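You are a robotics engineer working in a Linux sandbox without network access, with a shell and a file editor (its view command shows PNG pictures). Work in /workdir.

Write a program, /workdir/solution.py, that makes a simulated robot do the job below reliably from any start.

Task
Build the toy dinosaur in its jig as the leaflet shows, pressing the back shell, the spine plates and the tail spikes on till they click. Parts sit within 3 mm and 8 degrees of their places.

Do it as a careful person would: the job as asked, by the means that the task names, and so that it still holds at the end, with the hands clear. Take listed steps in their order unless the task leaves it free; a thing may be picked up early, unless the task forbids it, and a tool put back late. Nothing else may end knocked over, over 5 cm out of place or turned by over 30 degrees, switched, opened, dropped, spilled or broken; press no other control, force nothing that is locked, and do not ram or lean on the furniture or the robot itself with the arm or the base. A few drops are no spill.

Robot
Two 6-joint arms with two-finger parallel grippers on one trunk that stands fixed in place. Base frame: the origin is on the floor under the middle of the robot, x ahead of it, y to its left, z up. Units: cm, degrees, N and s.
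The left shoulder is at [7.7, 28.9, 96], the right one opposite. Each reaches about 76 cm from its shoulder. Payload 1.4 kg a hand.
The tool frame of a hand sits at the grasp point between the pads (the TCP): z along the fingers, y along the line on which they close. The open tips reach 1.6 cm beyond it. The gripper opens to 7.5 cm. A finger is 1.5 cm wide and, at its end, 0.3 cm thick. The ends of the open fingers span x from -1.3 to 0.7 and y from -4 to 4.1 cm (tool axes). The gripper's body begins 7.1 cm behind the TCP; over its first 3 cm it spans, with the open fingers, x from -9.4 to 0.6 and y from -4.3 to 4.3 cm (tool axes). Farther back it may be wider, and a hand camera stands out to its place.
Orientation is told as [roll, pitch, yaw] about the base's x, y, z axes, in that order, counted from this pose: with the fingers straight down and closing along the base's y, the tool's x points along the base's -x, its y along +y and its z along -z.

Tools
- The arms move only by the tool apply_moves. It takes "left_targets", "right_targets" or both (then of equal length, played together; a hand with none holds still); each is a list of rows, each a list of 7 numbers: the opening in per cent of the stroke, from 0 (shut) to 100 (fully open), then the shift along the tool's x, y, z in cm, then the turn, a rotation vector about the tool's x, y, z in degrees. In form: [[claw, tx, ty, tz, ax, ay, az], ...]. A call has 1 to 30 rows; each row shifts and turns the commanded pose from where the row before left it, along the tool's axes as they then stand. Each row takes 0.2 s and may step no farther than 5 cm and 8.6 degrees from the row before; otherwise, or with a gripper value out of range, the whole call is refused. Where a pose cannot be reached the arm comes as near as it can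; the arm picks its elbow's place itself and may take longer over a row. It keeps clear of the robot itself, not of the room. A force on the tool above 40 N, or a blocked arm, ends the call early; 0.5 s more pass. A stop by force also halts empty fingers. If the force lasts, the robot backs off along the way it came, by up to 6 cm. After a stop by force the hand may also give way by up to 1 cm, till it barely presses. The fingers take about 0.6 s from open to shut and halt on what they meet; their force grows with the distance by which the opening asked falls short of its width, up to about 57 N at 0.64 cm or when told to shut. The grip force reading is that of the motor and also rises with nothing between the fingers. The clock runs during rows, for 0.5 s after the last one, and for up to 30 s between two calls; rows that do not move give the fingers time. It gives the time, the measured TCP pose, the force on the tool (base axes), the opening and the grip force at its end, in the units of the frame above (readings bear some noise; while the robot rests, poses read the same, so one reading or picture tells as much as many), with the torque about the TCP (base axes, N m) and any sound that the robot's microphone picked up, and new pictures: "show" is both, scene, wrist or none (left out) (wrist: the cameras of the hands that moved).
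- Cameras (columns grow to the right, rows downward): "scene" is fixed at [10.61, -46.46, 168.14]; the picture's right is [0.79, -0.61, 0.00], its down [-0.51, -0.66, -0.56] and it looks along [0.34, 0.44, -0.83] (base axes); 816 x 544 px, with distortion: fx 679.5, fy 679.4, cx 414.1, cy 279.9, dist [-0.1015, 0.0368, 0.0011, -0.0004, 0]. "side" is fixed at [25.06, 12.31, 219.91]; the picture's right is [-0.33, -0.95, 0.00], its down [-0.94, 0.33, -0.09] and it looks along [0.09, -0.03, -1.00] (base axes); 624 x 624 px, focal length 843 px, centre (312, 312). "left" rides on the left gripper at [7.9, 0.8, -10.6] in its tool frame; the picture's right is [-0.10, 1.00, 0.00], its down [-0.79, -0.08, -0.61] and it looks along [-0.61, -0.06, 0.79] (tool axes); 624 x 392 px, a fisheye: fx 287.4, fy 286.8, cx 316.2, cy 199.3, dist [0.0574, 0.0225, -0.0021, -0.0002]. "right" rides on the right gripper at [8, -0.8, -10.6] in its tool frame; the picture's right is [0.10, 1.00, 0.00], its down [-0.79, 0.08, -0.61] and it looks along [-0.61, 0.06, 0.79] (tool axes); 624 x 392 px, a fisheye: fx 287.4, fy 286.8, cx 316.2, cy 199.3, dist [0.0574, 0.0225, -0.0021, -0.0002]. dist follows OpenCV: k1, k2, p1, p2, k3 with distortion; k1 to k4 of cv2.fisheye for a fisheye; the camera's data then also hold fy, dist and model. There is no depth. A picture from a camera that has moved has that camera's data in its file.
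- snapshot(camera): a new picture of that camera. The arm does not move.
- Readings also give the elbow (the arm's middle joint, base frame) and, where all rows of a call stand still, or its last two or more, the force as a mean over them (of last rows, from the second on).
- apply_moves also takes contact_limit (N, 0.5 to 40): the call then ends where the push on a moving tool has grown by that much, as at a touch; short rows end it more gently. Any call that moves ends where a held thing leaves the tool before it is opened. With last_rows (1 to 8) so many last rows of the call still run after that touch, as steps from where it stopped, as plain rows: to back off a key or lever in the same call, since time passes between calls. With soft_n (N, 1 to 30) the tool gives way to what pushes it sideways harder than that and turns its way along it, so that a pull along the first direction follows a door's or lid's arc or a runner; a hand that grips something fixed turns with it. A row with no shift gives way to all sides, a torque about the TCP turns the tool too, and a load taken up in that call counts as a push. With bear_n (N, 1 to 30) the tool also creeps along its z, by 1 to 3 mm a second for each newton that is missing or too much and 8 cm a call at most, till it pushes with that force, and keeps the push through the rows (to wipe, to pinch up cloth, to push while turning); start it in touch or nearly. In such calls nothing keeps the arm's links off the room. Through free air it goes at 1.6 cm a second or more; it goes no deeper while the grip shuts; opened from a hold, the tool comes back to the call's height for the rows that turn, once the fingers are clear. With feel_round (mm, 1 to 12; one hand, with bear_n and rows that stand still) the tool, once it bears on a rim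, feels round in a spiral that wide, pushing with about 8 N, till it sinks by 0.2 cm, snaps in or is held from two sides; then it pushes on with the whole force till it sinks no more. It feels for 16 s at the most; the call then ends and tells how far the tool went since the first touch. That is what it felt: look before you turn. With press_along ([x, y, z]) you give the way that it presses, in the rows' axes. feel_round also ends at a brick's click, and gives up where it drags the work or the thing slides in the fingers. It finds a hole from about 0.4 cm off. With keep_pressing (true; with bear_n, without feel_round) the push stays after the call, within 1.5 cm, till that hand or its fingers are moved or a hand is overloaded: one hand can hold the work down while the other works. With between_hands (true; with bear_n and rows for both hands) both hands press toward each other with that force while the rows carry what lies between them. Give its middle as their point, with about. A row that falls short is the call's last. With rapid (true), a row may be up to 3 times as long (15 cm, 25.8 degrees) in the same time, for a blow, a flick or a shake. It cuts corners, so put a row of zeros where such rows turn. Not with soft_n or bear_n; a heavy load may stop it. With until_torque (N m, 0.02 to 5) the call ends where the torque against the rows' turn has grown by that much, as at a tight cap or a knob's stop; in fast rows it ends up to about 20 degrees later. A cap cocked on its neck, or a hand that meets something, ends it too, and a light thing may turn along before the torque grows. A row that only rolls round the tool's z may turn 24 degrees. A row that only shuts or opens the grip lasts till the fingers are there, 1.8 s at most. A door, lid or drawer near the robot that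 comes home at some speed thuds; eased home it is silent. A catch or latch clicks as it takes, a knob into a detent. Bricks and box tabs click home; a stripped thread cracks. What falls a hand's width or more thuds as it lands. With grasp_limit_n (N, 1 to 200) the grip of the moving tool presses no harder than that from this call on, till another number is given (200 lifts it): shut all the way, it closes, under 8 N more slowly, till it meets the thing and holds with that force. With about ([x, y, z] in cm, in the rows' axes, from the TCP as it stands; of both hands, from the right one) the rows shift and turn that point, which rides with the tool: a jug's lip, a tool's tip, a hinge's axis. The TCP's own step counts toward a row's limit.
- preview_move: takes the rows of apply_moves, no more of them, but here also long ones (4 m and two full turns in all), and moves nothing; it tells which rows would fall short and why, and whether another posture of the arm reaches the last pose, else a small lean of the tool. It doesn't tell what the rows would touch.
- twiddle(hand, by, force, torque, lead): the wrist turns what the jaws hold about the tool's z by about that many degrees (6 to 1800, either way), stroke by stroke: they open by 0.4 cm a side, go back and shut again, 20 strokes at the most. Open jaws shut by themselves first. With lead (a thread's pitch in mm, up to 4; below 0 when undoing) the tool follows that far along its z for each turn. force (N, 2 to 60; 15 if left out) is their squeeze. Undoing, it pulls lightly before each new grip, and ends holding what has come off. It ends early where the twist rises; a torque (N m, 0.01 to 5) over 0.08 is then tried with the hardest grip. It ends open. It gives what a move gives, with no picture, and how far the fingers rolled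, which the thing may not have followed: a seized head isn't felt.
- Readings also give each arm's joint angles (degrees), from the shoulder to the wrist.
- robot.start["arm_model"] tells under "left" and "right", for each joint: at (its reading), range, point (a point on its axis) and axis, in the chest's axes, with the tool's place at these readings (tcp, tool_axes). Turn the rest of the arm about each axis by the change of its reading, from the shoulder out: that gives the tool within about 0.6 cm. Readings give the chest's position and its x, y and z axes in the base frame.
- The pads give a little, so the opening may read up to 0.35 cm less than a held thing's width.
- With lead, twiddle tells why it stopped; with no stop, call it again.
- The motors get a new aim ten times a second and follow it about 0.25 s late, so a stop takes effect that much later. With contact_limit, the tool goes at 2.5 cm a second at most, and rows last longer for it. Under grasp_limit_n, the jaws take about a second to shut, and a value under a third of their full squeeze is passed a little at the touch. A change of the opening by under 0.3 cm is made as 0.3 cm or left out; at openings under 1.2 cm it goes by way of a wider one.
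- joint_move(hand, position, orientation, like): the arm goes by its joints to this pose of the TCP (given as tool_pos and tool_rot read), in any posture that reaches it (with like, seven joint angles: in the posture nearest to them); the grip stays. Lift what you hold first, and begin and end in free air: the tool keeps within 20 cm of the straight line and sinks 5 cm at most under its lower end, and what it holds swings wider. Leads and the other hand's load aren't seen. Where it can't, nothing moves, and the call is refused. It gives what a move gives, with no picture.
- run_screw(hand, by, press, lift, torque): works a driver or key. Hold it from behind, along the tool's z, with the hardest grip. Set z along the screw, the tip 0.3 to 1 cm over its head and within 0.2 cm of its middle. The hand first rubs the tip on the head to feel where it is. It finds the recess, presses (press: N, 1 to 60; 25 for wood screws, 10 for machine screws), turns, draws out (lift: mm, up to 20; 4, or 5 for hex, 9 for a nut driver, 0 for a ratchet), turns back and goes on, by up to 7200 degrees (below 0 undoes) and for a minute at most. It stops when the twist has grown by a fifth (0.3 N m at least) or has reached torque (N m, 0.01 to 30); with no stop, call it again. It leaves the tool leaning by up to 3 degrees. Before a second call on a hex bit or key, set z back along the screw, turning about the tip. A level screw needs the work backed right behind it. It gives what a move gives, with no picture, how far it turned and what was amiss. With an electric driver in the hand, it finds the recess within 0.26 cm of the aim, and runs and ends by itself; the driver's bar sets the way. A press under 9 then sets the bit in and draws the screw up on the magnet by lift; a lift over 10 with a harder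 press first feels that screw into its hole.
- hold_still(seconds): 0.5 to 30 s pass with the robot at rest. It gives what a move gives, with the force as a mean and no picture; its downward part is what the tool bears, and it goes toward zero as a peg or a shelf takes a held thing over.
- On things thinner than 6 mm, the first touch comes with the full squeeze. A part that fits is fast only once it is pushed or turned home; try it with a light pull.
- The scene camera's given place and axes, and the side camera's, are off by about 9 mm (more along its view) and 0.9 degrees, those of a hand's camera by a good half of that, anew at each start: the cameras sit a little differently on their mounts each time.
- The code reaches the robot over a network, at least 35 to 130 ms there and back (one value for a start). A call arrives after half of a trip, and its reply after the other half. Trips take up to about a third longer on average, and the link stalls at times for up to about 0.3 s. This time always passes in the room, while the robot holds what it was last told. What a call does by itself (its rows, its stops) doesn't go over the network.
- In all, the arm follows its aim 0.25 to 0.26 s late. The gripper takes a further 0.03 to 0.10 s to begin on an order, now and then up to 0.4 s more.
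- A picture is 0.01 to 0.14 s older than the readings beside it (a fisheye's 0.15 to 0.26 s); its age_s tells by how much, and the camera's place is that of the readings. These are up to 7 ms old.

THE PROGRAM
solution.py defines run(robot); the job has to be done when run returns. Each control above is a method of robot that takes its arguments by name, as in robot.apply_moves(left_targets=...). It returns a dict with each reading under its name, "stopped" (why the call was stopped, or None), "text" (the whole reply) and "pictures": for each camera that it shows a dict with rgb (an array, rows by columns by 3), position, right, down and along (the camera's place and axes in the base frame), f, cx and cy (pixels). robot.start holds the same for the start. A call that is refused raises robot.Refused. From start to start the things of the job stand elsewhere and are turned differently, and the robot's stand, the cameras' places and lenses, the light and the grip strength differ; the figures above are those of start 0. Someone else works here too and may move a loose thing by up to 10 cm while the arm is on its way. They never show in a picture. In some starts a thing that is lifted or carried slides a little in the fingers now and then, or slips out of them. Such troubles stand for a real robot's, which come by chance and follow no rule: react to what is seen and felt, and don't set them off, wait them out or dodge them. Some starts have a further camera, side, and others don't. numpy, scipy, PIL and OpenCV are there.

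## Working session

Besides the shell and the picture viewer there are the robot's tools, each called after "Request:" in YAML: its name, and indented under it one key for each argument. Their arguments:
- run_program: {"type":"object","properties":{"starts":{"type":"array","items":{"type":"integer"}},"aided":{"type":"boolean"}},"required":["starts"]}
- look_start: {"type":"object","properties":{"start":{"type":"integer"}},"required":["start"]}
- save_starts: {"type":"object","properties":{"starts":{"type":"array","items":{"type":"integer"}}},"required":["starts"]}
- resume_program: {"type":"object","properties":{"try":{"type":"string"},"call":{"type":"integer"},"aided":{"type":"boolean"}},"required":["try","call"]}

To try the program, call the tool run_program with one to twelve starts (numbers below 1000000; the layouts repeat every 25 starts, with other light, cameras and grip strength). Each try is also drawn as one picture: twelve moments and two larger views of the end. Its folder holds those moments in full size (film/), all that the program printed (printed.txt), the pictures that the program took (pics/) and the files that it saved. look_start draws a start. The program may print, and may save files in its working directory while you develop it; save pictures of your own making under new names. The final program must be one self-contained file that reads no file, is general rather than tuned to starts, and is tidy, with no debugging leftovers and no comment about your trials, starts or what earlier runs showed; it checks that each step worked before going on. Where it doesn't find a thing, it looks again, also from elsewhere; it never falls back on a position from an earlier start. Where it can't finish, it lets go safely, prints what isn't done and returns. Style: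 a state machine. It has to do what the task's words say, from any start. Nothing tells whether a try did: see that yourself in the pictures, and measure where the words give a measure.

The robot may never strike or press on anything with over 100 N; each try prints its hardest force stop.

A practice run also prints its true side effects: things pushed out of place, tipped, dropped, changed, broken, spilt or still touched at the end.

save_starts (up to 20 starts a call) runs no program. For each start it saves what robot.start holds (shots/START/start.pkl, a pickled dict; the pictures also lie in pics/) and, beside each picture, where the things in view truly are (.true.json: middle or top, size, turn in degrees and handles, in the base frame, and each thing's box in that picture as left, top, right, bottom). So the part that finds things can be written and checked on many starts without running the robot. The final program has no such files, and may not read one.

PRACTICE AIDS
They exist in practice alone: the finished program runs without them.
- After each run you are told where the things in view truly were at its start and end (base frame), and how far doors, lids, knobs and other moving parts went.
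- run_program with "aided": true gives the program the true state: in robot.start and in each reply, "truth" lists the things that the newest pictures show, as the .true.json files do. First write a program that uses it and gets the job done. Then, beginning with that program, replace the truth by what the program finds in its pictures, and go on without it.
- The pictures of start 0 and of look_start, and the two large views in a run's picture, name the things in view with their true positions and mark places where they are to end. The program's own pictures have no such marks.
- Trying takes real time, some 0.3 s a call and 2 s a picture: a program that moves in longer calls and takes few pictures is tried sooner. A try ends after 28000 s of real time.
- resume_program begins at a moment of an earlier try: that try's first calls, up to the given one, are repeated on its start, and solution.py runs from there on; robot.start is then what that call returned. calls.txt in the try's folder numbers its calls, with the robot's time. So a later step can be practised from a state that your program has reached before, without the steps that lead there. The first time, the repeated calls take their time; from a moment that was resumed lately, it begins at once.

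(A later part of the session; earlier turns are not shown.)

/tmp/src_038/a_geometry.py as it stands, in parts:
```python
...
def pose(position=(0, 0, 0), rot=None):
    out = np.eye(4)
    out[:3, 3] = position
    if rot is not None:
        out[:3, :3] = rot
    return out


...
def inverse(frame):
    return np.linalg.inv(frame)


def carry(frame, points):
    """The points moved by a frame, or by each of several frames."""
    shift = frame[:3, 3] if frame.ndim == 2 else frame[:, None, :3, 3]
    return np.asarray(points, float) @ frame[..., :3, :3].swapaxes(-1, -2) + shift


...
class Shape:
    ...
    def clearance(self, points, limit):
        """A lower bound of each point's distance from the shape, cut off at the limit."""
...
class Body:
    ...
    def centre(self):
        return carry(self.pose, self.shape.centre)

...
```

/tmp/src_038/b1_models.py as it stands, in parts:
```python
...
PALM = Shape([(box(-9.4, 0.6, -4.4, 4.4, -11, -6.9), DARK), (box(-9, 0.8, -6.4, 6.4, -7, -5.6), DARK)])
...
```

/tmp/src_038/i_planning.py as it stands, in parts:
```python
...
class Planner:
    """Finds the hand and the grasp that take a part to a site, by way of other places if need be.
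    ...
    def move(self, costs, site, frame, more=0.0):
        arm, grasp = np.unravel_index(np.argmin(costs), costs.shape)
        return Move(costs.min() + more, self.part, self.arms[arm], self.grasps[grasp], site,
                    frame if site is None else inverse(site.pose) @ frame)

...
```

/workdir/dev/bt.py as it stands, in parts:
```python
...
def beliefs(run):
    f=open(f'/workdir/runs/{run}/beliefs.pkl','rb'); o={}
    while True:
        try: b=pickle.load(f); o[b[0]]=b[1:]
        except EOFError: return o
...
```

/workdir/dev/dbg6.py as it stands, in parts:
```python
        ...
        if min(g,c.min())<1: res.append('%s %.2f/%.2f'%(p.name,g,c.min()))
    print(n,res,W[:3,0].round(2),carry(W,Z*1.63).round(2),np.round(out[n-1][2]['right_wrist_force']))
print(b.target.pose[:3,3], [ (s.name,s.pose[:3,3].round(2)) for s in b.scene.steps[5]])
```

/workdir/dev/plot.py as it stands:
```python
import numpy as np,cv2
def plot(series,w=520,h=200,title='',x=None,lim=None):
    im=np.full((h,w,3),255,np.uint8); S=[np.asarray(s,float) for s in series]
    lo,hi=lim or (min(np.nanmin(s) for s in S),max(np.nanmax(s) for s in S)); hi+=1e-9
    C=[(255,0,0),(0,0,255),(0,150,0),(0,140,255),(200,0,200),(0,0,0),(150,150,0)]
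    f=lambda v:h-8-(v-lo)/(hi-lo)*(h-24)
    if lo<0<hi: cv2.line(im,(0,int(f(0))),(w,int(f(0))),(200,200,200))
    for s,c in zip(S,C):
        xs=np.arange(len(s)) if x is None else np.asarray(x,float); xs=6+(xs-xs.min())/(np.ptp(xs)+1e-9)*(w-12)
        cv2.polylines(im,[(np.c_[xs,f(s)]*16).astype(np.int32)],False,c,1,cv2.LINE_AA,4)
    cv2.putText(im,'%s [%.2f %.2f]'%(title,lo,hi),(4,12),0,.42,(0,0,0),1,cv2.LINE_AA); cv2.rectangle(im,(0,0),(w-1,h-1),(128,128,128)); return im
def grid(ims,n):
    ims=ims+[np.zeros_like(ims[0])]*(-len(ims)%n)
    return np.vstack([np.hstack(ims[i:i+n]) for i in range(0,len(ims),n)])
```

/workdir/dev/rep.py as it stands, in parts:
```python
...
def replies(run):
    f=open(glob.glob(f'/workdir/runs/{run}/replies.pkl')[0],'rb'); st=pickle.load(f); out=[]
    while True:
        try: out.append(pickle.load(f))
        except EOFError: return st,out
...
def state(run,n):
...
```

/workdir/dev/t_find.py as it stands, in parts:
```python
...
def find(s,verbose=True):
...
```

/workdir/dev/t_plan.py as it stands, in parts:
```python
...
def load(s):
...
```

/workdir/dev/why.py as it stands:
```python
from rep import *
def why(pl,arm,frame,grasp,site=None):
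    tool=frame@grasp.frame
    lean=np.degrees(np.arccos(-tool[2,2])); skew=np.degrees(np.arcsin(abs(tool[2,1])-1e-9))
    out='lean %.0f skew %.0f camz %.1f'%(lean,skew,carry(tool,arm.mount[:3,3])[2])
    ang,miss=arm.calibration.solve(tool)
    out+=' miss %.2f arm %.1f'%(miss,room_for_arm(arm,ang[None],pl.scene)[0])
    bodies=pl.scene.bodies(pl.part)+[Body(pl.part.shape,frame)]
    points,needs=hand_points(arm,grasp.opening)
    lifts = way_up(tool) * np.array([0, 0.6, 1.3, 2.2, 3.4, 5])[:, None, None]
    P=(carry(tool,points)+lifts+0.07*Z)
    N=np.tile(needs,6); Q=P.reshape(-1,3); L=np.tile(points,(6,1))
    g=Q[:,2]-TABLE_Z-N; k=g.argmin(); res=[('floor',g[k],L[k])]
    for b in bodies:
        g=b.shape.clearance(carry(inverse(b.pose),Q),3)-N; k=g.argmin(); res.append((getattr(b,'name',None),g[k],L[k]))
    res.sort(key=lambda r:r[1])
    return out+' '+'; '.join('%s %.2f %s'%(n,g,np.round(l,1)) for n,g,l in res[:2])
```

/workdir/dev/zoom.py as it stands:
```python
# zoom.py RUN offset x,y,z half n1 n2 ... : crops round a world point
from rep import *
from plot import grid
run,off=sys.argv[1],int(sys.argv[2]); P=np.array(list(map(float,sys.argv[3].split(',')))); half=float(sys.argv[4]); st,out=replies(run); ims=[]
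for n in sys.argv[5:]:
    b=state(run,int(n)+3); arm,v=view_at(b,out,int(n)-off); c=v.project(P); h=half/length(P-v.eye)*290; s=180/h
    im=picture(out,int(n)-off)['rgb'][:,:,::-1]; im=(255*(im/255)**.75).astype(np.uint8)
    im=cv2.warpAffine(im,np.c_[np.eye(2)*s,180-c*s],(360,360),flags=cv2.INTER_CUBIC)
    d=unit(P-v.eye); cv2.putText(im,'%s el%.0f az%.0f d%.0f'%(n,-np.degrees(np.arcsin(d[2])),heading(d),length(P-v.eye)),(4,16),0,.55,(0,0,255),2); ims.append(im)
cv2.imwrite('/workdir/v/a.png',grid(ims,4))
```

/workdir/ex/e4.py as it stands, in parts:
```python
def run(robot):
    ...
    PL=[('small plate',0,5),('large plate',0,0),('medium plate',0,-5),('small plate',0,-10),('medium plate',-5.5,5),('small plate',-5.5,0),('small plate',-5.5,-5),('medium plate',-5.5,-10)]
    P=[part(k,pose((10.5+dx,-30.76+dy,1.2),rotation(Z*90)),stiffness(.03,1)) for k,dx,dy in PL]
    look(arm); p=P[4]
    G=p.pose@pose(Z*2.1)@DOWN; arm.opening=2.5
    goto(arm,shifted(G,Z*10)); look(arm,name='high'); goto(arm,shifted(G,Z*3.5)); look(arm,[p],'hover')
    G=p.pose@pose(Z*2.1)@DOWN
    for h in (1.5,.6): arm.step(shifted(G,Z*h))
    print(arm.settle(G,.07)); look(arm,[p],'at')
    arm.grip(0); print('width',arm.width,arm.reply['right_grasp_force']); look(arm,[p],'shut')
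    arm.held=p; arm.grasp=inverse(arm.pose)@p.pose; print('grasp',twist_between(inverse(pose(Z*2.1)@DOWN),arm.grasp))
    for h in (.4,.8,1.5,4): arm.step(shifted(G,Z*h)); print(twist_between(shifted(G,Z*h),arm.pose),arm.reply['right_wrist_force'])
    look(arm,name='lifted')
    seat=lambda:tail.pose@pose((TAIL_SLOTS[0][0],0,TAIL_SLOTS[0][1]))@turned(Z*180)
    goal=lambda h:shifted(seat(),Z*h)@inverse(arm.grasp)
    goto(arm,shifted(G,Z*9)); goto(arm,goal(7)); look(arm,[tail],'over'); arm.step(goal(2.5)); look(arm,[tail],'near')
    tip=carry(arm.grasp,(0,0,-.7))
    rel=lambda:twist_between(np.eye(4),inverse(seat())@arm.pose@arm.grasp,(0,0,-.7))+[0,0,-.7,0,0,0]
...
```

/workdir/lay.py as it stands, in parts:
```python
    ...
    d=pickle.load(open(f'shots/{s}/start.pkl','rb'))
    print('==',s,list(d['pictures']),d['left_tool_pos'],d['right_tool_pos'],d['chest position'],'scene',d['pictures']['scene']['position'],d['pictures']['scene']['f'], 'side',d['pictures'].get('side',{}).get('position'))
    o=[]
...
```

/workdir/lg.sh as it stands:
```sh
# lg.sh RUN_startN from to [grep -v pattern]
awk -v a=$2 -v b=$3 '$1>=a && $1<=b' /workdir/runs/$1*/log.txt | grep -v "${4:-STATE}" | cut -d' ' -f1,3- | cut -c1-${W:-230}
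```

```bash
cd /workdir && W=150 bash lg.sh 038_start52 1935 2053 "grep -v lower" | cut -c1-150 | head -50; W=150 bash lg.sh 038_start52 1807 1866 "grep -v lower" | cut -c1-150 | head -30
```

```text
1935  look#1935 0.80 [-0.4 0.2 -0.5|0.0 0.1 0.0] | tail 0.77 [1.0 1.0 0.1|0.3 -0.1 -1.0]
1935 STATE choose cpu 196
1935 PLAN tail spike right cost 14.0 from [-12.7 -21.9   0.6] to None [-13.  -21.    0.6]  [[0.0, 1.0, 0.0], [0.99, 0.0, 0.13], [-1.27, 0.0, 0.65]]
1935 STATE fetch cpu 221
1938  look#1938 0.69 [0.2 0.7 0.4|0.0 -0.1 0.1] | spike 0.79 [0.3 -0.2 0.0|0.0 -0.0 -0.7]
1945  look#1945 0.66 [0.4 0.1 -0.4|-0.0 -0.1 -0.0] | spike 0.69 [-0.0 0.2 -0.0|-0.1 0.0 -0.3]
1948   lower -9,-10,123 -1,-2,70 -9,-6,35 -21,-6,8 -15,-5,-2 7,5,42 11,7,37 4,4,24 -7,-0,-2
1948   at grasp [-0.7 -0.0 -0.2|-0.0 -0.3 0.2]
1949   width 1.07 of 1.2 force 60.0
1950  look#1950 0.64 [0.5 0.1 0.1|0.0 -0.1 -0.0] | spike 0.56 [-0.4 -0.2 0.0|0.1 -0.0 0.0]
1950   grasp [0.2 0.0 -0.5|-0.3 -0.1 0.1] glimpse [-0.1 -0.0 0.1|0.0 -1.0 -0.0]
1953 STATE deliver cpu 221
1955  look#1955 0.64 [-0.2 -0.0 0.0|-0.1 -0.0 0.1]
1955   held 0.61 [0.0 -0.1 0.4|0.1 2.4 0.6] w 1.07
1966   down [-0.1 -0.6 -0.6|0.1 0.1 -0.2]
1973  look#1973 0.65 [0.0 -0.1 -0.3|0.0 -0.1 0.0] | spike 0.76 [0.4 1.8 -0.9|-17.8 0.1 -0.5]
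1973 STATE choose cpu 222
1973 PLAN tail spike right cost 14.0 from [-13.  -19.8   0.6] to None [-12.5 -20.8   0.6]  [[0.0, 1.0, 0.0], [0.99, 0.0, 0.13], [-1.27, 0.0, 0.65]]
1973 STATE fetch cpu 251
1976  look#1976 0.69 [0.4 0.6 0.0|0.1 -0.2 0.0] | spike 0.74 [0.0 -0.0 -0.0|-0.0 -0.0 0.3]
1984  look#1984 0.64 [0.3 0.1 0.1|-0.1 -0.1 0.0] | spike 0.63 [-0.1 0.1 0.0|0.1 -0.0 -0.2]
1987   lower 0,-3,112 3,3,87 -4,-4,33 -10,-5,16 -16,-8,1 -13,-8,52 -7,-2,24 -14,-8,11 11,13,4
1987   at grasp [1.1 1.3 0.4|0.1 -0.7 0.0]
1988   width 1.07 of 1.2 force 60.1
1989  look#1989 0.63 [0.3 0.3 -0.2|0.0 -0.1 -0.0] | spike 0.53 [1.3 0.3 -0.0|-0.1 0.0 -0.1]
1989   grasp [0.5 -0.1 0.1|-0.7 -0.1 -0.0] glimpse [0.0 -0.0 -0.1|-0.0 1.2 -0.1]
1993 STATE deliver cpu 252
1995  look#1995 0.63 [-0.4 -0.2 0.5|-0.1 -0.0 0.0]
1995   held 0.56 [0.5 0.1 -0.4|-0.1 0.3 -0.7] w 1.07
2006   down [0.4 -0.2 -1.3|0.2 0.0 -0.0]
2012  look#2012 0.63 [0.2 0.3 0.2|0.0 -0.1 0.1] | spike 0.74 [-0.5 1.4 -0.9|-15.5 -9.1 0.8]
2012 STATE choose cpu 252
2012 PLAN tail spike right cost 14.0 from [-13.  -19.9   0.6] to None [-12.5 -20.8   0.6]  [[0.0, 1.0, 0.0], [0.99, 0.0, 0.13], [-1.27, 0.0, 0.65]]
2012 STATE fetch cpu 284
2015  look#2015 0.63 [-0.3 0.3 0.0|0.0 0.0 -0.0] | spike 0.73 [0.2 0.0 0.0|0.2 0.1 -0.6]
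2023  look#2023 0.62 [0.0 -0.1 0.6|-0.0 -0.0 0.1] | spike 0.79 [-0.1 -0.3 -0.0|-0.1 -0.0 0.4]
2028   lower 6,-0,110 19,12,102 6,3,37 6,6,28 -9,-7,-2 -6,-4,54 -15,-6,27 -17,-9,21 -1,-2,22 -2,-2,7 -0,-0,4
2028   at grasp [-0.0 -0.0 0.4|-0.3 0.2 0.4]
2029   width 1.04 of 1.2 force 60.1
2030  look#2030 0.61 [0.2 -0.1 0.1|-0.1 -0.0 0.0] | spike 0.65 [0.4 0.3 -0.0|-0.0 0.0 0.6]
2030   grasp [-0.3 -0.1 -0.4|0.0 -0.2 -0.0] glimpse [0.2 -0.0 -0.2|-0.1 1.0 -0.1]
2033 STATE deliver cpu 285
2035  look#2035 0.64 [0.2 0.2 0.2|-0.0 -0.1 0.0]
2035   held 0.59 [0.0 -0.0 -0.1|-0.0 2.2 -0.3] w 1.04
2045   down [-1.1 -0.9 -1.3|0.1 0.2 0.0]
2052  look#2052 0.66 [0.2 0.0 0.2|0.1 -0.1 -0.0] | spike 0.81 [-2.5 0.2 -0.9|-15.5 -8.8 -0.6]
2052 STATE choose cpu 286
2052 PLAN tail spike right cost 14.0 from [-13.3 -20.    0.6] to None [-12.5 -20.8   0.6]  [[0.0, 1.0, 0.0], [0.99, 0.0, 0.13], [-1.27, 0.0, 0.65]]
2052 STATE fetch cpu 316
1807  look#1807 0.68 [0.0 -0.4 -0.5|0.0 0.0 0.0] | spike 0.77 [1.6 -1.4 -0.5|2.5 1.5 0.6]
1807 STATE choose cpu 170
1807 PLAN tail spike right cost 12.5 from [-12.8  -4.1   0.6] to tail spike [ 0. -0.  0.]  [[0.0, 1.0, 0.0], [0.87, 0.0, -0.5], [-1.11, 0.0, 1.56]]
1807 STATE fetch cpu 174
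1810  look#1810 0.69 [0.1 0.3 -0.9|0.2 -0.1 0.1] | spike 0.73 [-0.3 1.7 -0.0|-0.0 -0.0 -1.0]
1819  look#1819 0.63 [0.4 0.3 -0.3|0.2 -0.1 0.0] | spike 0.62 [0.0 -0.1 -0.0|0.1 0.0 -1.0]
1824   lower 10,9,141 -5,1,78 -28,-12,25 -2,-0,14 0,1,12 3,2,11 6,-0,9 2,-6,-2 7,-2,45 18,5,37 4,2,15 5,2,6 5,3,7 3,-1,3
1824   at grasp [0.3 -0.1 0.3|-0.5 0.9 -0.1]
1825   width 1.07 of 1.2 force 59.9
1826  look#1826 0.62 [0.5 0.1 0.0|0.1 -0.0 -0.0] | spike 0.60 [1.4 -0.3 0.0|-0.1 -0.0 0.8]
1826   grasp [-0.9 0.0 -0.2|-0.2 -0.3 -1.3] glimpse [0.5 -0.1 -0.7|0.1 1.1 -0.1]
1829 STATE deliver cpu 175
1831  look#1831 0.74 [-0.1 0.4 0.9|0.1 0.0 0.1] | tail 0.77 [-0.2 0.9 0.1|-0.1 -0.1 -0.0] | belly 0.40 [-0.7 0.1 0.0|-0.2 -0.0 0.2]
1831   held 0.39 [-1.0 0.3 0.9|-0.5 3.5 1.0] w 1.07
1833  look#1833 0.59 [0.2 -0.4 -0.2|-0.1 0.1 -0.2]
1834  look#1834 0.77 [0.2 -0.4 0.3|0.0 -0.0 -0.1]
1835   EXAMINE 2 0.52 [1.5 0.3 -3.2|-0.1 7.4 0.7] [0.51 0.51 0.51 0.53 0.53 0.51 0.27 0.15 0.27]
1835 MISHAP the spike has slid in the fingers
1835 STATE recover cpu 177
1841 STATE replan cpu 177
1841 REPLAN cost 15.6 to None [-10.   -8.8   0.6]
1841 STATE deliver cpu 186
1843  look#1843 0.70 [-0.8 0.9 0.4|0.0 -0.2 0.1]
1843   held 0.60 [0.4 -0.2 -0.1|-0.0 -3.3 0.1] w 1.07
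1858   down [0.9 0.0 0.7|0.1 -0.2 -0.0]
1865  look#1865 0.72 [-0.1 0.7 -0.9|0.1 -0.1 -0.0] | spike 0.72 [0.2 1.3 -0.5|-2.5 -1.4 -1.0]
1865 STATE choose cpu 186
1865 PLAN tail spike right cost 10.4 from [-10.5  -7.9   0.6] to tail spike [ 0. -0.  0.]  [[0.0, 1.0, 0.0], [0.87, 0.0, -0.5], [-1.11, 0.0, 1.56]]
1865 STATE fetch cpu 191
```

```bash
cd /workdir && python3 dev/ev.py 038_start48 | fold -w 220 | tail -14; python3 dev/ev.py 038_start57 | fold -w 220 | tail -9; W=170 bash lg.sh 038_start49 1442 1480 | cut -c1-170
```

```text
== 038_start48 | 50 belly l0 e-0 | 104 leg l2 e0 | 166 leg l1 e0 | 220 leg l6->[-10.8 7.5 0. ] | 264 leg l2 e0 | 326 leg l5 X(0.81 0.5mm 0d) e0 | 391 head r4->[-13. -15.5 0. ] | 435 head l0 X(0.74 2.7mm 21d) <466 head ha
s slid in fingers> <472 REPLAN cost 0.2 to head [0. 0. 0.]> e-0 | 507 tail r62->[-11. -3.5 10.8]rough <552 None thud> | 564 tail l11->[-10.5 -25.7 0. ]rough | 613 tail r0 e0 | 680 back l2 f10 f9 X(0.53 1.5mm 0d) f9 e1 p2
0S | 926 small@back r2 e2 p17S | 983 medium@back r2 e2 p17S | 1043 large@back r1 e1 p13S | 1106 medium@back r1 e1 p13S | 1164 small@back r1 e0 p13S | 1221 small@head r3 X(0.67 0.6mm 1d) f-11 e-0 X(0.64 0.6mm 0d) e0 p7 e-
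0 X(0.62 0.9mm 0d) e0 p0 <1401 small is not where it should be> | 1406 small@head l2 <1409 small is not where it should be> | 1414 small@head l2 <1417 small is not where it should be> | 1484 small@head r5 X(0.60 0.6mm 0d
) e1 H X(0.62 0.8mm 1d) e-0 e0 p0 <1607 None thud> <1623 small is not where it should be> | 1689 small@head l40->[-13.2 23.4 0.3]rough <1753 GONE small [-13.15 23.76 0.26]> | 1790 small@head l25->medium@tail e-0 | 1846 s
mall@head r4 e0 X(0.52 1.0mm 1d) e2 X(0.49 1.3mm 2d) e-0 e-0 p0 <1984 small is not where it should be> <1994 GONE small [8.09 6.35 0.32]> <2056 small is not where it should be> <2123 no small is to be seen>
== 038_start57 | 50 belly l0 <54 belly is not where it should be> | 60 belly l0 e0 | 109 leg l2 e-0 | 166 leg l2 e0 | 225 leg l2 X(0.76 0.1mm 1d) e0 | 292 leg l3 e0 | 354 head r4->[-12.3 -19.1 0. ] | 402 head l0 e1 | 459
 tail l1 e0 | 525 back l12->[-10.5 8. 0.6]rough | 579 back l2 e2 p20S | 668 small@back r9->medium@back X(0.66 1.9mm 1d) e0 | 720 small@back l1 e1 p13S | 786 medium@back r9->small@back H X(0.74 2.7mm 1d) e-0 | 862 medium@
back l2 f8 f10 X(0.71 1.9mm 4d) e1 p13S | 1017 large@back r11->small@back X(0.79 0.7mm 2d) e0 | 1075 large@back l2 f5 X(0.70 3.7mm 2d) <1152 large has slid in fingers> <1154 REPLAN cost 57.1 to None [ -9.7 -12.5 > X(0.75
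 1.1mm 0d) | 1187 large@back r14->medium@back e0 | 1247 large@back l2 e1 p32 f7 X(0.74 2.7mm 7d) <1347 large has slid in fingers> <1349 REPLAN cost 2.4 to large@back [-0. -0.> X(0.79 1.1mm 1d) e2 p17S | 1391 medium@back 
r9->small@back e-0 | 1448 medium@back l2 X(0.51 1.4mm 5d) e2 p0S | 1511 small@back r8 e-0 p13S | 1563 small@head r16->medium@tail X(0.41 1.0mm 4d) e1 | 1617 small@head l3 e1 p13S | 1676 medium@tail r13->small@tail <1680 
medium is not where it should be> | 1685 medium@tail r14->small@tail X(0.54 0.8mm 2d) e0 | 1736 medium@tail l3 X(0.53 0.8mm 1d) f7 f6 X(0.55 0.9mm 0d) f6 e1 p17S | 1897 small@tail r12->rack X(0.29 0.9mm 2d) e-0 <1950 sma
ll is not where it should be> | 1956 small@tail r4 <1970 r1 (right hand): force@tool passed its> | 1977 small@tail r7 <1980 small is not where it should be> | 1985 small@tail r9->rack <1988 small is not where it should b
e> | 1994 small@tail r10->rack <1997 small is not where it should be> | 2003 small@tail r11->rack <2006 small is not where it should be>
1442  look#1442 0.70 [-0.1 0.8 -0.2|0.1 -0.1 0.1] | spike 0.73 [0.4 2.3 -0.5|-2.5 1.5 -1.0]
1442 PLAN tail spike right cost 13.2 from [-10.5 -27.8   0.6] to tail spike [-0.  0.  0.]  [[0.0, 1.0, 0.0], [0.87, 0.0, -0.5], [-1.11, 0.0, 1.56]]
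1445  look#1445 0.80 [-0.2 0.5 -0.1|-0.0 -0.0 -0.2] | spike 0.76 [-0.0 0.5 -0.0|0.0 -0.0 0.8]
1455  look#1455 0.79 [0.4 -0.1 0.4|-0.1 -0.0 -0.0] | spike 0.74 [-0.1 -0.1 0.0|0.1 -0.1 -1.4]
1455 MISHAP the fingers don't get round the spike
1460 PLAN tail spike right cost 15.6 from [-10.5 -27.7   0.6] to tail spike [-0.  0.  0.]  [[0.0, 1.0, 0.0], [0.87, 0.0, -0.5], [-1.11, 0.0, 1.56]]
1463  look#1463 0.81 [-0.1 0.9 0.7|0.1 -0.1 0.0] | spike 0.77 [-0.0 -0.4 -0.0|-0.1 0.1 -0.2]
1472  look#1472 0.77 [-0.6 -0.5 -0.4|-0.1 0.1 -0.1] | spike 0.63 [-0.3 0.4 -0.0|-0.0 -0.0 1.7]
1476 MISHAP the fingers don't get round the spike
```

```bash
cd /workdir/dev && python3 - <<'E'
from rep import *
st,out=replies('038_start49')
for n in range(1446,1457):
    r=out[n-1][2]
    print(n,r['right_tool_pos'],r['right_tool_rot'],r['right_wrist_force'],r['stopped'],r['text'][:r['text'].find('time:')][:100])
b=state('038_start49',1442); p=b.move.part
print(p.pose.round(2)); t=p.pose@b.move.grasp.frame; print(t.round(2))
from why import why
pl=Planner(b.scene,b.arms,p,[b.move.grasp]); print(why(pl,b.arms[1],p.pose,b.move.grasp))
print([(q.name,q.centre.round(1)) for q in b.scene.parts if not q.fixed])
E
python3 rep.py 038_start49 1445 1455 && echo ok
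```

```text
1446 [25.86, -17.85, 77.75] [0.5, 32.0, 58.7] [-0.9, -2.3, 2.0] None 
1447 [25.61, -17.91, 76.67] [0.7, 31.9, 59.2] [2.4, 1.4, -0.2] None 
1448 [25.59, -17.81, 76.53] [0.8, 31.8, 59.6] [-2.0, -2.2, 0.3] None 
1449 [25.91, -17.56, 76.48] [0.7, 31.1, 59.7] [1.9, 0.6, -0.9] None 
1450 [25.88, -17.57, 76.15] [0.7, 31.2, 59.7] [-2.1, -1.5, 2.4] None 
1451 [25.85, -17.55, 75.98] [0.7, 31.3, 59.7] [-2.1, -2.5, 4.2] None 
1452 [25.81, -17.53, 76.01] [0.5, 31.6, 59.2] [-2.9, -3.2, 6.6] None 
1453 [25.75, -17.55, 76.01] [0.3, 31.6, 58.9] [-4.2, -2.9, 8.3] None 
1454 [25.76, -17.55, 76.03] [0.3, 31.8, 59.1] [-3.8, -3.6, 11.7] None 
1455 [25.76, -17.55, 76.04] [0.3, 31.8, 59.1] [-3.6, -4.2, 10.9] None 
1456 [25.76, -17.56, 76.04] [0.3, 31.9, 59.1] [-4.1, -3.4, 10.4] None 
[[ -0.    -0.86   0.52 -10.97]
 [ -0.     0.52   0.86 -28.6 ]
 [ -1.    -0.    -0.     0.6 ]
 [  0.     0.     0.     1.  ]]
[[ -0.45  -0.86  -0.26 -10.16]
 [ -0.74   0.52  -0.43 -27.26]
 [  0.5   -0.    -0.87   1.71]
 [  0.     0.     0.     1.  ]]
lean 30 skew 0 camz 15.5 miss 0.00 arm 4.7 mat -0.01 [-0.8  1.4  1.6]; tail 0.16 [ -9.4  -4.4 -11. ]
[('spike', array([ 11.4, -22.8,   0.6])), ('spike', array([  2.5, -34.9,   0.6])), ('spike', array([-10.5, -27.8,   0.6]))]
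ok
```

```bash
cd /workdir/dev && grep -n "PALM\b\|^BEAM\|FINGER_LEVELS" -A1 ../src/b1_models.py | head -30; sed -n '/^def gripper/,/^$/p' ../src/b1_models.py; python3 - <<'E'
from rep import *
st,out=replies('038_start49')
b=state('038_start49',1442); arm=b.arms[1]
import pickle
f=open('/workdir/runs/038_start49/beliefs.pkl','rb')
while True:
    r=pickle.load(f)
    if r[0]==1455: break
T=r[2]; print(T.round(2))
for q in b.scene.parts:
    if q.fixed and q.centre[1]<-7:
        P=carry(inverse(T)@q.pose,q.shape.skin); c=PALM.clearance(P,9); k=c.argmin()
        print(q.name,q.centre.round(1),c[k].round(2),P[k].round(1))
E
```

```text
24:FINGER_LEVELS = [(1.63, -0.42, 0, 0.36), (0.9, -1.05, 0, 0.47), (0.2, -1.62, 0, 0.58), (-0.52, -2.1, 0, 0.69),
25-                 (-2.33, -3.87, 0.14, 1.43), (-3.25, -4.7, 0.22, 1.8), (-4.15, -5.95, 0.3, 2.17),
--
27:FINGERTIP, PAD_EDGE = FINGER_LEVELS[0][0], 0.75
28-FINGERS = [Shape(loft([box(back, 0.42, side * inner, side * outer, z, z)[::2]
29:                       for z, back, inner, outer in FINGER_LEVELS], DARK)) for side in (1, -1)]
30:PALM = Shape([(box(-9.4, 0.6, -4.4, 4.4, -11, -6.9), DARK), (box(-9, 0.8, -6.4, 6.4, -7, -5.6), DARK)])
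31-
--
35:            Body(FINGERS[1], tool @ pose(-Y * width / 2), "finger"), Body(PALM, tool, "palm")]
36-
--
178:BEAM = Shape([(box(-16.3, 16.3, -44, 44, 76.8, 85.6), DARK)])  # the robot's own, in its base frame
179-PEG = (1.3, 1.6)
def gripper(tool, width):
    return [Body(FINGERS[0], tool @ pose(Y * width / 2), "finger"),
            Body(FINGERS[1], tool @ pose(-Y * width / 2), "finger"), Body(PALM, tool, "palm")]

[[ -0.44  -0.86  -0.25 -10.14]
 [ -0.74   0.51  -0.44 -27.13]
 [  0.51  -0.    -0.86   2.97]
 [  0.     0.     0.     1.  ]]
medium plate [ 0.2 -8.2  7.7] 5.8 [-15.2   0.5 -15.9]
small plate [  0.2 -10.9   7. ] 4.26 [-13.7  -1.1 -13. ]
tail [  0.2 -12.3   5.5] 0.08 [-9.5 -3.5 -8.3]
spike [  1.1 -14.7   6.6] 2.0 [-11.4  -3.5 -12.8]
```

View /workdir/v/a.png

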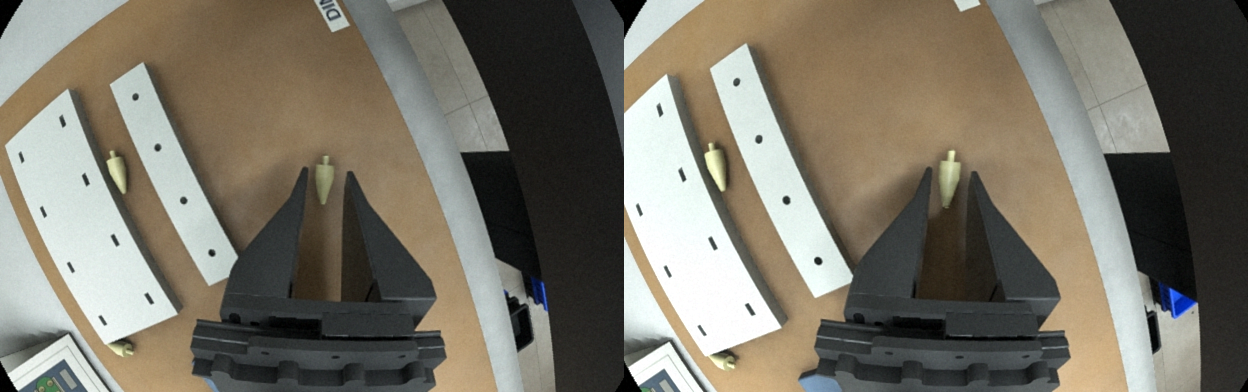

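```bash
cd /workdir && W=230 bash lg.sh 038_start48 1221 1402 "grep -v lower" | cut -c1-230 | head -48; cd dev; python3 bt.py 038_start48 1221 1410 | cut -c1-200 | head -20
```

```text
1221  look#1221 0.73 [0.2 -0.9 -0.7|-0.1 0.1 -0.1] | belly 0.60 [-0.3 1.1 -0.0|0.6 -0.4 0.4]
1221 STATE choose cpu 166
1221 PLAN small plate on the head right cost 3.1 from [ 10.5 -40.8   1.8] to small plate on the head [0. 0. 0.]  [[0.0, -1.0, 0.0], [-0.5, 0.0, -0.87], [0.58, 0.0, 2.19]]
1221 STATE fetch cpu 167
1224  look#1224 0.86 [-0.0 0.3 0.6|-0.0 0.0 0.0] | small plate 0.90 [-0.1 -0.3 -0.0|-0.7 -0.4 0.6]
1232  look#1232 0.84 [-0.6 -0.5 0.2|0.1 0.0 -0.0] | small plate 0.88 [0.3 0.1 -0.1|0.7 -0.2 0.8]
1235   lower 3,-7,157 0,-7,99 -0,-6,68 1,-6,41 1,-5,15 -8,-4,2 -18,-8,45 -1,-0,24 -2,-0,14 -3,-0,1
1235   at grasp [-0.3 -0.0 0.1|-0.2 0.4 0.2]
1236   width 0.4 of 0.5 force 54.1
1237  look#1237 0.84 [0.1 0.3 -0.2|0.1 0.0 0.1] | small plate 0.69 [-0.5 -0.3 0.2|0.3 -1.7 -0.4]
1237   grasp [-0.7 -0.1 -0.2|-1.5 0.3 1.6] glimpse [-0.2 0.0 0.1|-0.3 -0.2 0.1]
1240 STATE deliver cpu 168
1242  look#1242 0.77 [-0.4 1.0 0.1|0.1 0.0 0.0] | head 0.82 [-0.9 3.2 0.0|-0.7 -4.8 1.2] | belly 0.64 [0.1 0.1 0.1|-0.6 0.1 -0.3]
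1242   held 0.58 [-0.8 -0.0 1.2|1.0 -2.5 -0.1] w 0.4
1244  look#1244 0.74 [-0.4 -0.7 -0.9|-0.1 -0.0 0.0]
1245  look#1245 0.86 [-0.1 -0.0 0.1|-0.0 -0.0 0.0]
1246   EXAMINE 2 0.67 [0.5 -0.2 -0.2|0.4 0.4 -0.2] [0.67 0.67 0.64 0.66 0.67 0.65 0.67 0.67 0.63]
1252  look#1252 0.69 [0.4 -0.0 -0.6|-0.1 -0.1 -0.1] | head 0.76 [0.4 -0.4 0.0|0.9 7.3 1.0] | belly 0.54 [0.1 1.6 0.1|1.3 -0.2 0.1]
1271   enter -3,4,25 -8,-5,-2 > [0.3 -0.8 6.4|0.4 -0.9 -0.0] -35 b54 f-3,-6,4(12) f0,-4,-3(18) f4,-7,-3(28) f11,-18,-10(40) b42 [10.8 -5.4 -10.7|-1.0 -2.1 -0.6] 1.8
1273  look#1273 0.70 [1.2 -0.2 -0.0|0.0 -0.1 -0.1] | head 0.32 [0.0 0.0 0.0|0.0 0.0 0.0] | belly 0.63 [-1.3 -2.8 0.1|0.1 1.5 0.6]
1273   seat [14.3 -5.9 -11.0|-1.0 -2.3 -1.0] axes [-0.  1.  0.]
1276  look#1276 0.72 [-0.1 -0.1 -0.7|-0.1 0.0 -0.0] | head 0.27 [0.0 0.0 0.0|0.0 0.0 0.0] | belly 0.61 [1.0 -0.5 -0.0|-0.7 -1.4 -0.3]
1276   lifted? 0.27 0.10 [2.1 2.7 17.5|-7.2 -1.2 -2.2]
1278  look#1278 0.72 [-0.2 0.4 0.7|0.1 0.1 0.1] | head 0.43 [0.5 1.0 -0.0|1.1 2.9 3.2] | belly 0.62 [0.3 1.4 -0.3|0.8 -0.2 -0.3]
1278   held 0.34 [-0.3 0.1 0.5|0.3 -1.1 -0.2] w 0.4
1284  look#1284 0.73 [-0.2 0.8 0.1|0.0 -0.1 0.0] | head 0.57 [-0.3 -2.0 -0.0|-0.7 -0.6 0.4] | belly 0.63 [-0.2 -1.6 0.3|-0.7 0.3 0.1]
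1295   enter 6,16,40 -4,1,-2 > [3.1 -0.2 -0.2|0.1 -0.5 -0.2] -36 b-2 b-2 [3.1 -0.2 -0.2|0.1 -0.5 -0.2] 1.6
1297  look#1297 0.71 [-0.0 0.7 -0.0|0.0 -0.1 0.0] | head 0.61 [0.3 -3.6 -0.0|0.5 0.8 -6.8] | belly 0.64 [0.1 1.0 0.1|0.4 -0.1 -0.2]
1297   seat [6.0 4.8 -0.5|0.2 -0.8 6.8] axes [-0.1  1.   0. ]
1299  look#1299 0.71 [-0.3 -0.0 -1.2|-0.1 0.1 -0.0] | head 0.63 [1.0 4.2 0.0|-1.3 6.6 5.3] | belly 0.60 [-0.1 -0.4 0.0|-0.5 -0.1 0.0]
1299   lifted? 0.63 0.66 [0.6 -3.1 5.4|-15.5 2.8 1.1]
1301  look#1301 0.73 [0.8 -0.3 0.7|0.0 -0.1 -0.1] | head 0.49 [-0.2 0.7 0.0|1.8 -11.4 0.1] | belly 0.69 [-0.2 1.4 -0.3|0.7 -0.1 -0.2]
1301   held 0.51 [-0.2 0.0 0.3|0.1 -0.8 -0.1] w 0.4
1303  look#1303 0.74 [-0.5 -0.6 -0.5|-0.1 -0.1 -0.1]
1304  look#1304 0.87 [0.3 -0.0 0.3|0.0 -0.0 -0.0]
1305   EXAMINE 2 0.64 [0.5 -0.2 -0.3|0.4 -0.1 -0.0] [0.64 0.61 0.64 0.64 0.6  0.64 0.64 0.6  0.63]
1311  look#1311 0.72 [-0.2 0.8 0.4|0.1 -0.0 -0.0] | head 0.66 [0.7 -4.5 -0.0|-2.0 4.1 -1.6] | belly 0.61 [0.6 -1.5 0.3|-0.7 -0.1 0.3]
1321   enter -9,17,11 -1,-4,4 > [0.9 -0.2 0.1|-1.4 -0.7 0.2] 0 b1 b1 [0.9 -0.2 0.1|-1.4 -0.7 0.2] 1.2
1323  look#1323 0.73 [0.4 0.1 0.4|0.0 -0.1 -0.1] | head 0.88 [-0.3 3.0 0.0|0.8 0.2 0.5] | belly 0.63 [-0.8 1.1 -0.1|0.6 0.7 -0.2]
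1323   seat [1.4 -3.1 0.5|-1.4 -0.7 -0.4] axes [-0.1  1.   0. ]
1324   press 7 [3.4 -4.0 -13.7|-1.2 -0.7 -0.5] [0.9, 1.2, 4.3] []
1332  look#1332 0.70 [0.2 -0.2 -0.8|-0.1 0.0 0.0] | head 0.37 [-0.2 1.9 0.0|0.3 1.0 -1.1] | belly 0.60 [0.1 -0.7 0.0|-0.2 -0.1 -0.3]
1332   lifted? 0.37 0.14 [-2.1 -0.1 14.5|-0.8 -0.1 -2.2]
1334  look#1334 0.75 [0.6 -0.1 0.3|0.1 -0.0 -0.1] | head 0.56 [-0.4 6.0 0.0|1.9 -7.4 -3.1] | belly 0.65 [1.1 0.7 -0.2|0.2 -0.8 0.1]
1334   held 0.39 [-0.2 0.1 0.4|0.3 -1.3 -0.0] w 0.4
1341  look#1341 0.76 [-0.1 0.3 1.0|0.0 -0.1 -0.0] | head 0.59 [-0.3 -1.6 0.0|-1.6 -4.5 -1.0] | belly 0.68 [-0.5 -0.2 0.1|-0.1 0.6 -0.1]
1353   enter 12,2,5 5,-2,-8 > [0.8 0.6 -0.8|-0.3 0.4 -0.1] -38 b-8 b-8 [0.8 0.6 -0.8|-0.3 0.4 -0.1] 2.5
1355  look#1355 0.70 [-0.0 -0.0 0.6|-0.0 -0.0 -0.1] | head 0.67 [1.6 -3.9 -0.0|-0.8 4.8 4.6] | belly 0.60 [-0.1 0.4 -0.1|0.3 0.1 0.2]
1221 PLAN small plate on the head -> small plate on the head [ [[0.0, -1.0, 0.0], [-0.5, 0.0, -0.87], [0.58, 0.0, 2.19]]
1273 r held (-1.4  1.1 -1.3 y-1 t2/4) head (-1.7  3.9  2.4 y 3 t5/88) seat [14.3 -5.9 -11.0|-1.0 -2.3 -1.0] axes [-
1297 r held ( 0.1  0.8 -1.3 y-1 t1/3) head (-2.2 -1.6  2.4 y-0 t8/106) seat [6.0 4.8 -0.5|0.2 -0.8 6.8] axes [-0.1 1
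1323 r held (-0.5  0.7 -1.3 y-1 t2/3) head (-1.1  1.9  2.4 y 4 t8/107) seat [1.4 -3.1 0.5|-1.4 -0.7 -0.4] axes [-0.1
1355 r held ( 0.5  0.5 -1.1 y-1 t0/2) head ( 0.6  5.3  5.4 y 4 t2/179) seat [-3.5 4.5 -0.2|-0.3 0.3 -4.7] axes [ 0. 
1383 r held ( 0.5  0.6 -1.2 y-1 t1/1) head (-1.1  8.5  5.4 y-2 t4/179) seat [1.2 -1.1 0.1|0.6 1.0 -0.0] axes [ 0. 1.
1406 PLAN small plate on the head -> small plate on the head [ [[0.0, 1.0, 0.0], [-0.38, 0.0, -0.92], [0.28, 0.0, 2.19]]
```

```bash
cd /workdir && W=200 bash lg.sh 038_start57 1897 1981 "grep -v STATE" | cut -c1-200 | head -36; cd dev; python3 bt.py 038_start57 1897 1981 all | cut -c1-150 | head -14
```

```text
1897  look#1897 0.76 [-0.5 0.3 0.1|0.0 0.1 0.1] | tail 0.74 [0.1 0.1 -0.0|-0.0 -1.5 -0.8]
1897 STATE choose cpu 233
1897 PLAN small plate on the tail right cost 12.5 from [ 10.5 -25.8   1.8] to rack [0. 0. 0.]  [[1.0, 0.0, 0.0], [0.0, -0.5, -0.87], [0.0, 0.28, 2.37]]
1897 STATE fetch cpu 234
1901  look#1901 0.82 [-0.4 0.0 0.7|0.0 0.1 0.0] | small plate 0.75 [-0.0 0.0 -0.0|0.6 -0.4 -0.2]
1908  look#1908 0.68 [0.1 -0.5 -0.1|-0.0 0.0 -0.1] | small plate 0.55 [-0.3 0.1 -0.1|0.2 0.4 -0.3]
1914   lower -5,-13,119 19,5,105 10,5,63 -15,-4,4 -13,-9,54 5,4,55 -9,-0,24 -13,-0,14 -13,-1,12 10,9,15 5,7,4
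1914   at grasp [0.5 0.7 0.4|0.2 -0.9 -0.0]
1915   width 1.78 of 1.88 force 58.0
1916  look#1916 0.67 [0.0 -0.1 0.5|0.0 0.0 -0.1] | small plate 0.56 [0.1 0.6 0.1|-1.4 -0.2 0.4]
1916   grasp [0.7 -0.0 0.3|1.1 0.7 -1.1] glimpse [0.1 -0.0 -0.2|0.1 -0.3 -0.0]
1919 STATE deliver cpu 235
1921  look#1921 0.70 [-0.7 0.6 -0.9|-0.0 0.2 0.1]
1921   held 0.27 [-0.1 0.0 0.2|0.7 -7.2 -0.2] w 1.78
1923  look#1923 0.76 [-0.3 -0.2 1.2|0.0 0.0 -0.0]
1924  look#1924 0.68 [0.0 -0.0 -0.1|-0.0 0.0 -0.0]
1925   EXAMINE 2 0.29 [-0.6 -0.2 -0.7|-0.3 -1.9 -0.7] [0.29 0.28 0.27 0.26 0.28 0.28 0.26 0.16 0.19]
1931  look#1931 0.66 [0.2 -0.2 0.9|-0.1 -0.1 -0.0]
1941   enter 3,-3,10 -2,-1,-1 > [-0.4 -0.3 -0.4|0.3 0.1 -0.1] 0 b-4 b-4 [-0.4 -0.3 -0.4|0.3 0.1 -0.1] 1.4
1943  look#1943 0.58 [-0.3 0.1 0.2|0.0 -0.0 0.0]
1943   seat [-0.6 -0.1 -0.2|0.3 0.1 -0.1] axes [ 1. -0.  0.]
1950  look#1950 0.68 [-0.4 0.2 -1.2|0.0 0.2 0.0] | small plate 0.37 [-0.6 -0.3 -0.2|0.2 -1.8 -0.3]
1950 MISHAP the small plate is not where it should be
1950 STATE recover cpu 236
1956 STATE choose cpu 236
1956 STATE search cpu 237
1956 STATE choose cpu 237
1956 PLAN small plate on the tail right cost 4.2 from [  5.  -30.8   1.8] to small plate on the tail [0. 0. 0.]  [[0.0, 1.0, 0.0], [0.5, 0.0, -0.87], [-0.58, 0.0, 2.19]]
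1956 STATE fetch cpu 237
1959  look#1959 0.72 [-0.0 -0.4 0.6|-0.1 0.1 0.0] | small plate 0.78 [-0.5 -0.0 -0.1|1.0 0.3 1.9]
1965  look#1965 0.71 [0.0 -0.1 0.5|-0.0 0.0 0.0] | small plate 0.52 [-0.1 0.2 -0.0|-0.4 0.3 0.3]
1969   lower 15,2,155 -0,-7,102 -27,-12,25 -28,-12,3 -27,-16,59 -22,-7,16 6,-4,17 23,1,12 -7,1,-1
1969   at grasp [-0.7 0.1 -0.1|1.0 -0.3 -0.0]
1970   ! apply_moves stopped in row 1 (right hand): the force on the tool passed its limit at 40 N (the readings are from after the stop); the commanded pose is now the measured one None 
1970 MISHAP stopped in row 1 (right hand): the force on the tool passed its limit at 40 N (the readings are from after the stop); the commanded pose is now the measured one
1970 STATE recover cpu 238
1897 l tail (-0.4 -0.8  0.0 y-1 t1/0) 
1897 PLAN small plate on the tail -> rack [0. 0. 0.]  [[1.0, 0 [[1.0, 0.0, 0.0], [0.0, -0.5, -0.87], [0.0, 0.28, 2.37]]
1901 r belly ( 0.7 -0.1  1.2 y-0 t1/0) 
1908 r belly ( 0.7 -0.1  1.2 y-0 t1/0) 
1916 r belly ( 0.7 -0.1  1.2 y-0 t1/0) 
1921 r held ( 0.0 -0.7  0.9 y-0 t1/2) belly ( 0.7 -0.1  1.2 y-0 t1/0) 
1923 l belly ( 0.7 -0.1  1.2 y-0 t1/0) 
1924 r held (-0.0 -0.5 -0.9 y 0 t1/2) belly ( 0.7 -0.1  1.2 y-0 t1/0) 
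1931 r held (-0.3 -0.2 -1.6 y 0 t1/2) belly ( 0.7 -0.1  1.2 y-0 t1/0) 
1943 r held (-0.3 -0.5 -0.4 y-0 t0/1) belly ( 0.7 -0.1  1.2 y-0 t1/0) 
1943 r held (-0.3 -0.5 -0.4 y-0 t0/1) belly ( 0.7 -0.1  1.2 y-0 t1/0) seat [-0.6 -0.1 -0.2|0.3 0.1 -0.1] axes [ 1. 
1950 r belly ( 0.7 -0.1  1.2 y-0 t1/0) 
1956 PLAN small plate on the tail -> small plate on the tail [ [[0.0, 1.0, 0.0], [0.5, 0.0, -0.87], [-0.58, 0.0, 2.19]]
1959 r tail (-0.4 -0.8  0.0 y-1 t1/0) 
```

```bash
cd /workdir/dev && python3 - <<'E'
from rep import *
st,out=replies('038_start57')
for n in range(1964,1977):
    r=out[n-1][2]
    print(n,r['right_tool_pos'],r['right_tool_rot'],r['right_wrist_force'],r['right_width'],r['right_grasp_force'],r['stopped'] and 'STOP')
E
python3 zoom.py 038_start57 0 5,-30.76,2 2.5 1950 1959 1965 1980 1988 1997 && echo ok
```

```text
1964 [56.0, -15.96, 76.85] [-4.3, -29.2, 97.0] [-8.1, -1.7, 0.8] 1.44 0.1 None
1965 [56.01, -15.96, 76.86] [-4.3, -29.2, 97.0] [-6.1, -1.0, 0.3] 1.44 0.0 None
1966 [56.07, -15.9, 76.43] [-4.2, -29.5, 97.3] [-6.9, -1.4, 0.8] 1.44 0.1 None
1967 [56.35, -15.84, 76.46] [-4.9, -29.4, 97.8] [2.1, 0.1, 1.3] 1.44 0.1 None
1968 [56.51, -15.76, 76.42] [-5.4, -29.5, 98.1] [2.8, 0.6, 0.7] 1.44 0.0 None
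1969 [56.2, -15.81, 76.27] [-4.5, -29.7, 97.4] [-8.5, -0.9, 1.2] 1.44 0.1 None
1970 [56.71, -15.76, 77.53] [-6.0, -30.1, 97.9] [-0.1, -0.3, 1.6] 0.37 57.7 STOP
1971 [56.71, -15.75, 77.52] [-6.0, -30.1, 97.9] [-0.5, -0.9, 0.8] 0.37 57.5 None
1972 [56.7, -15.75, 77.41] [-5.9, -30.1, 97.9] [-2.8, -0.8, 1.8] 1.48 0.1 None
1973 [56.6, -15.75, 76.96] [-5.6, -30.1, 97.9] [3.0, 0.7, -0.9] 1.48 0.1 None
1974 [56.21, -15.84, 77.22] [-4.3, -30.0, 97.3] [-4.3, -1.0, -2.0] 1.48 0.1 None
1975 [56.7, -15.75, 78.75] [-5.5, -30.1, 97.9] [-0.4, -0.6, -2.6] 1.48 0.1 None
1976 [56.72, -15.76, 80.07] [-6.0, -30.1, 98.2] [-4.5, -1.1, -2.1] 1.48 0.0 None
ok
```

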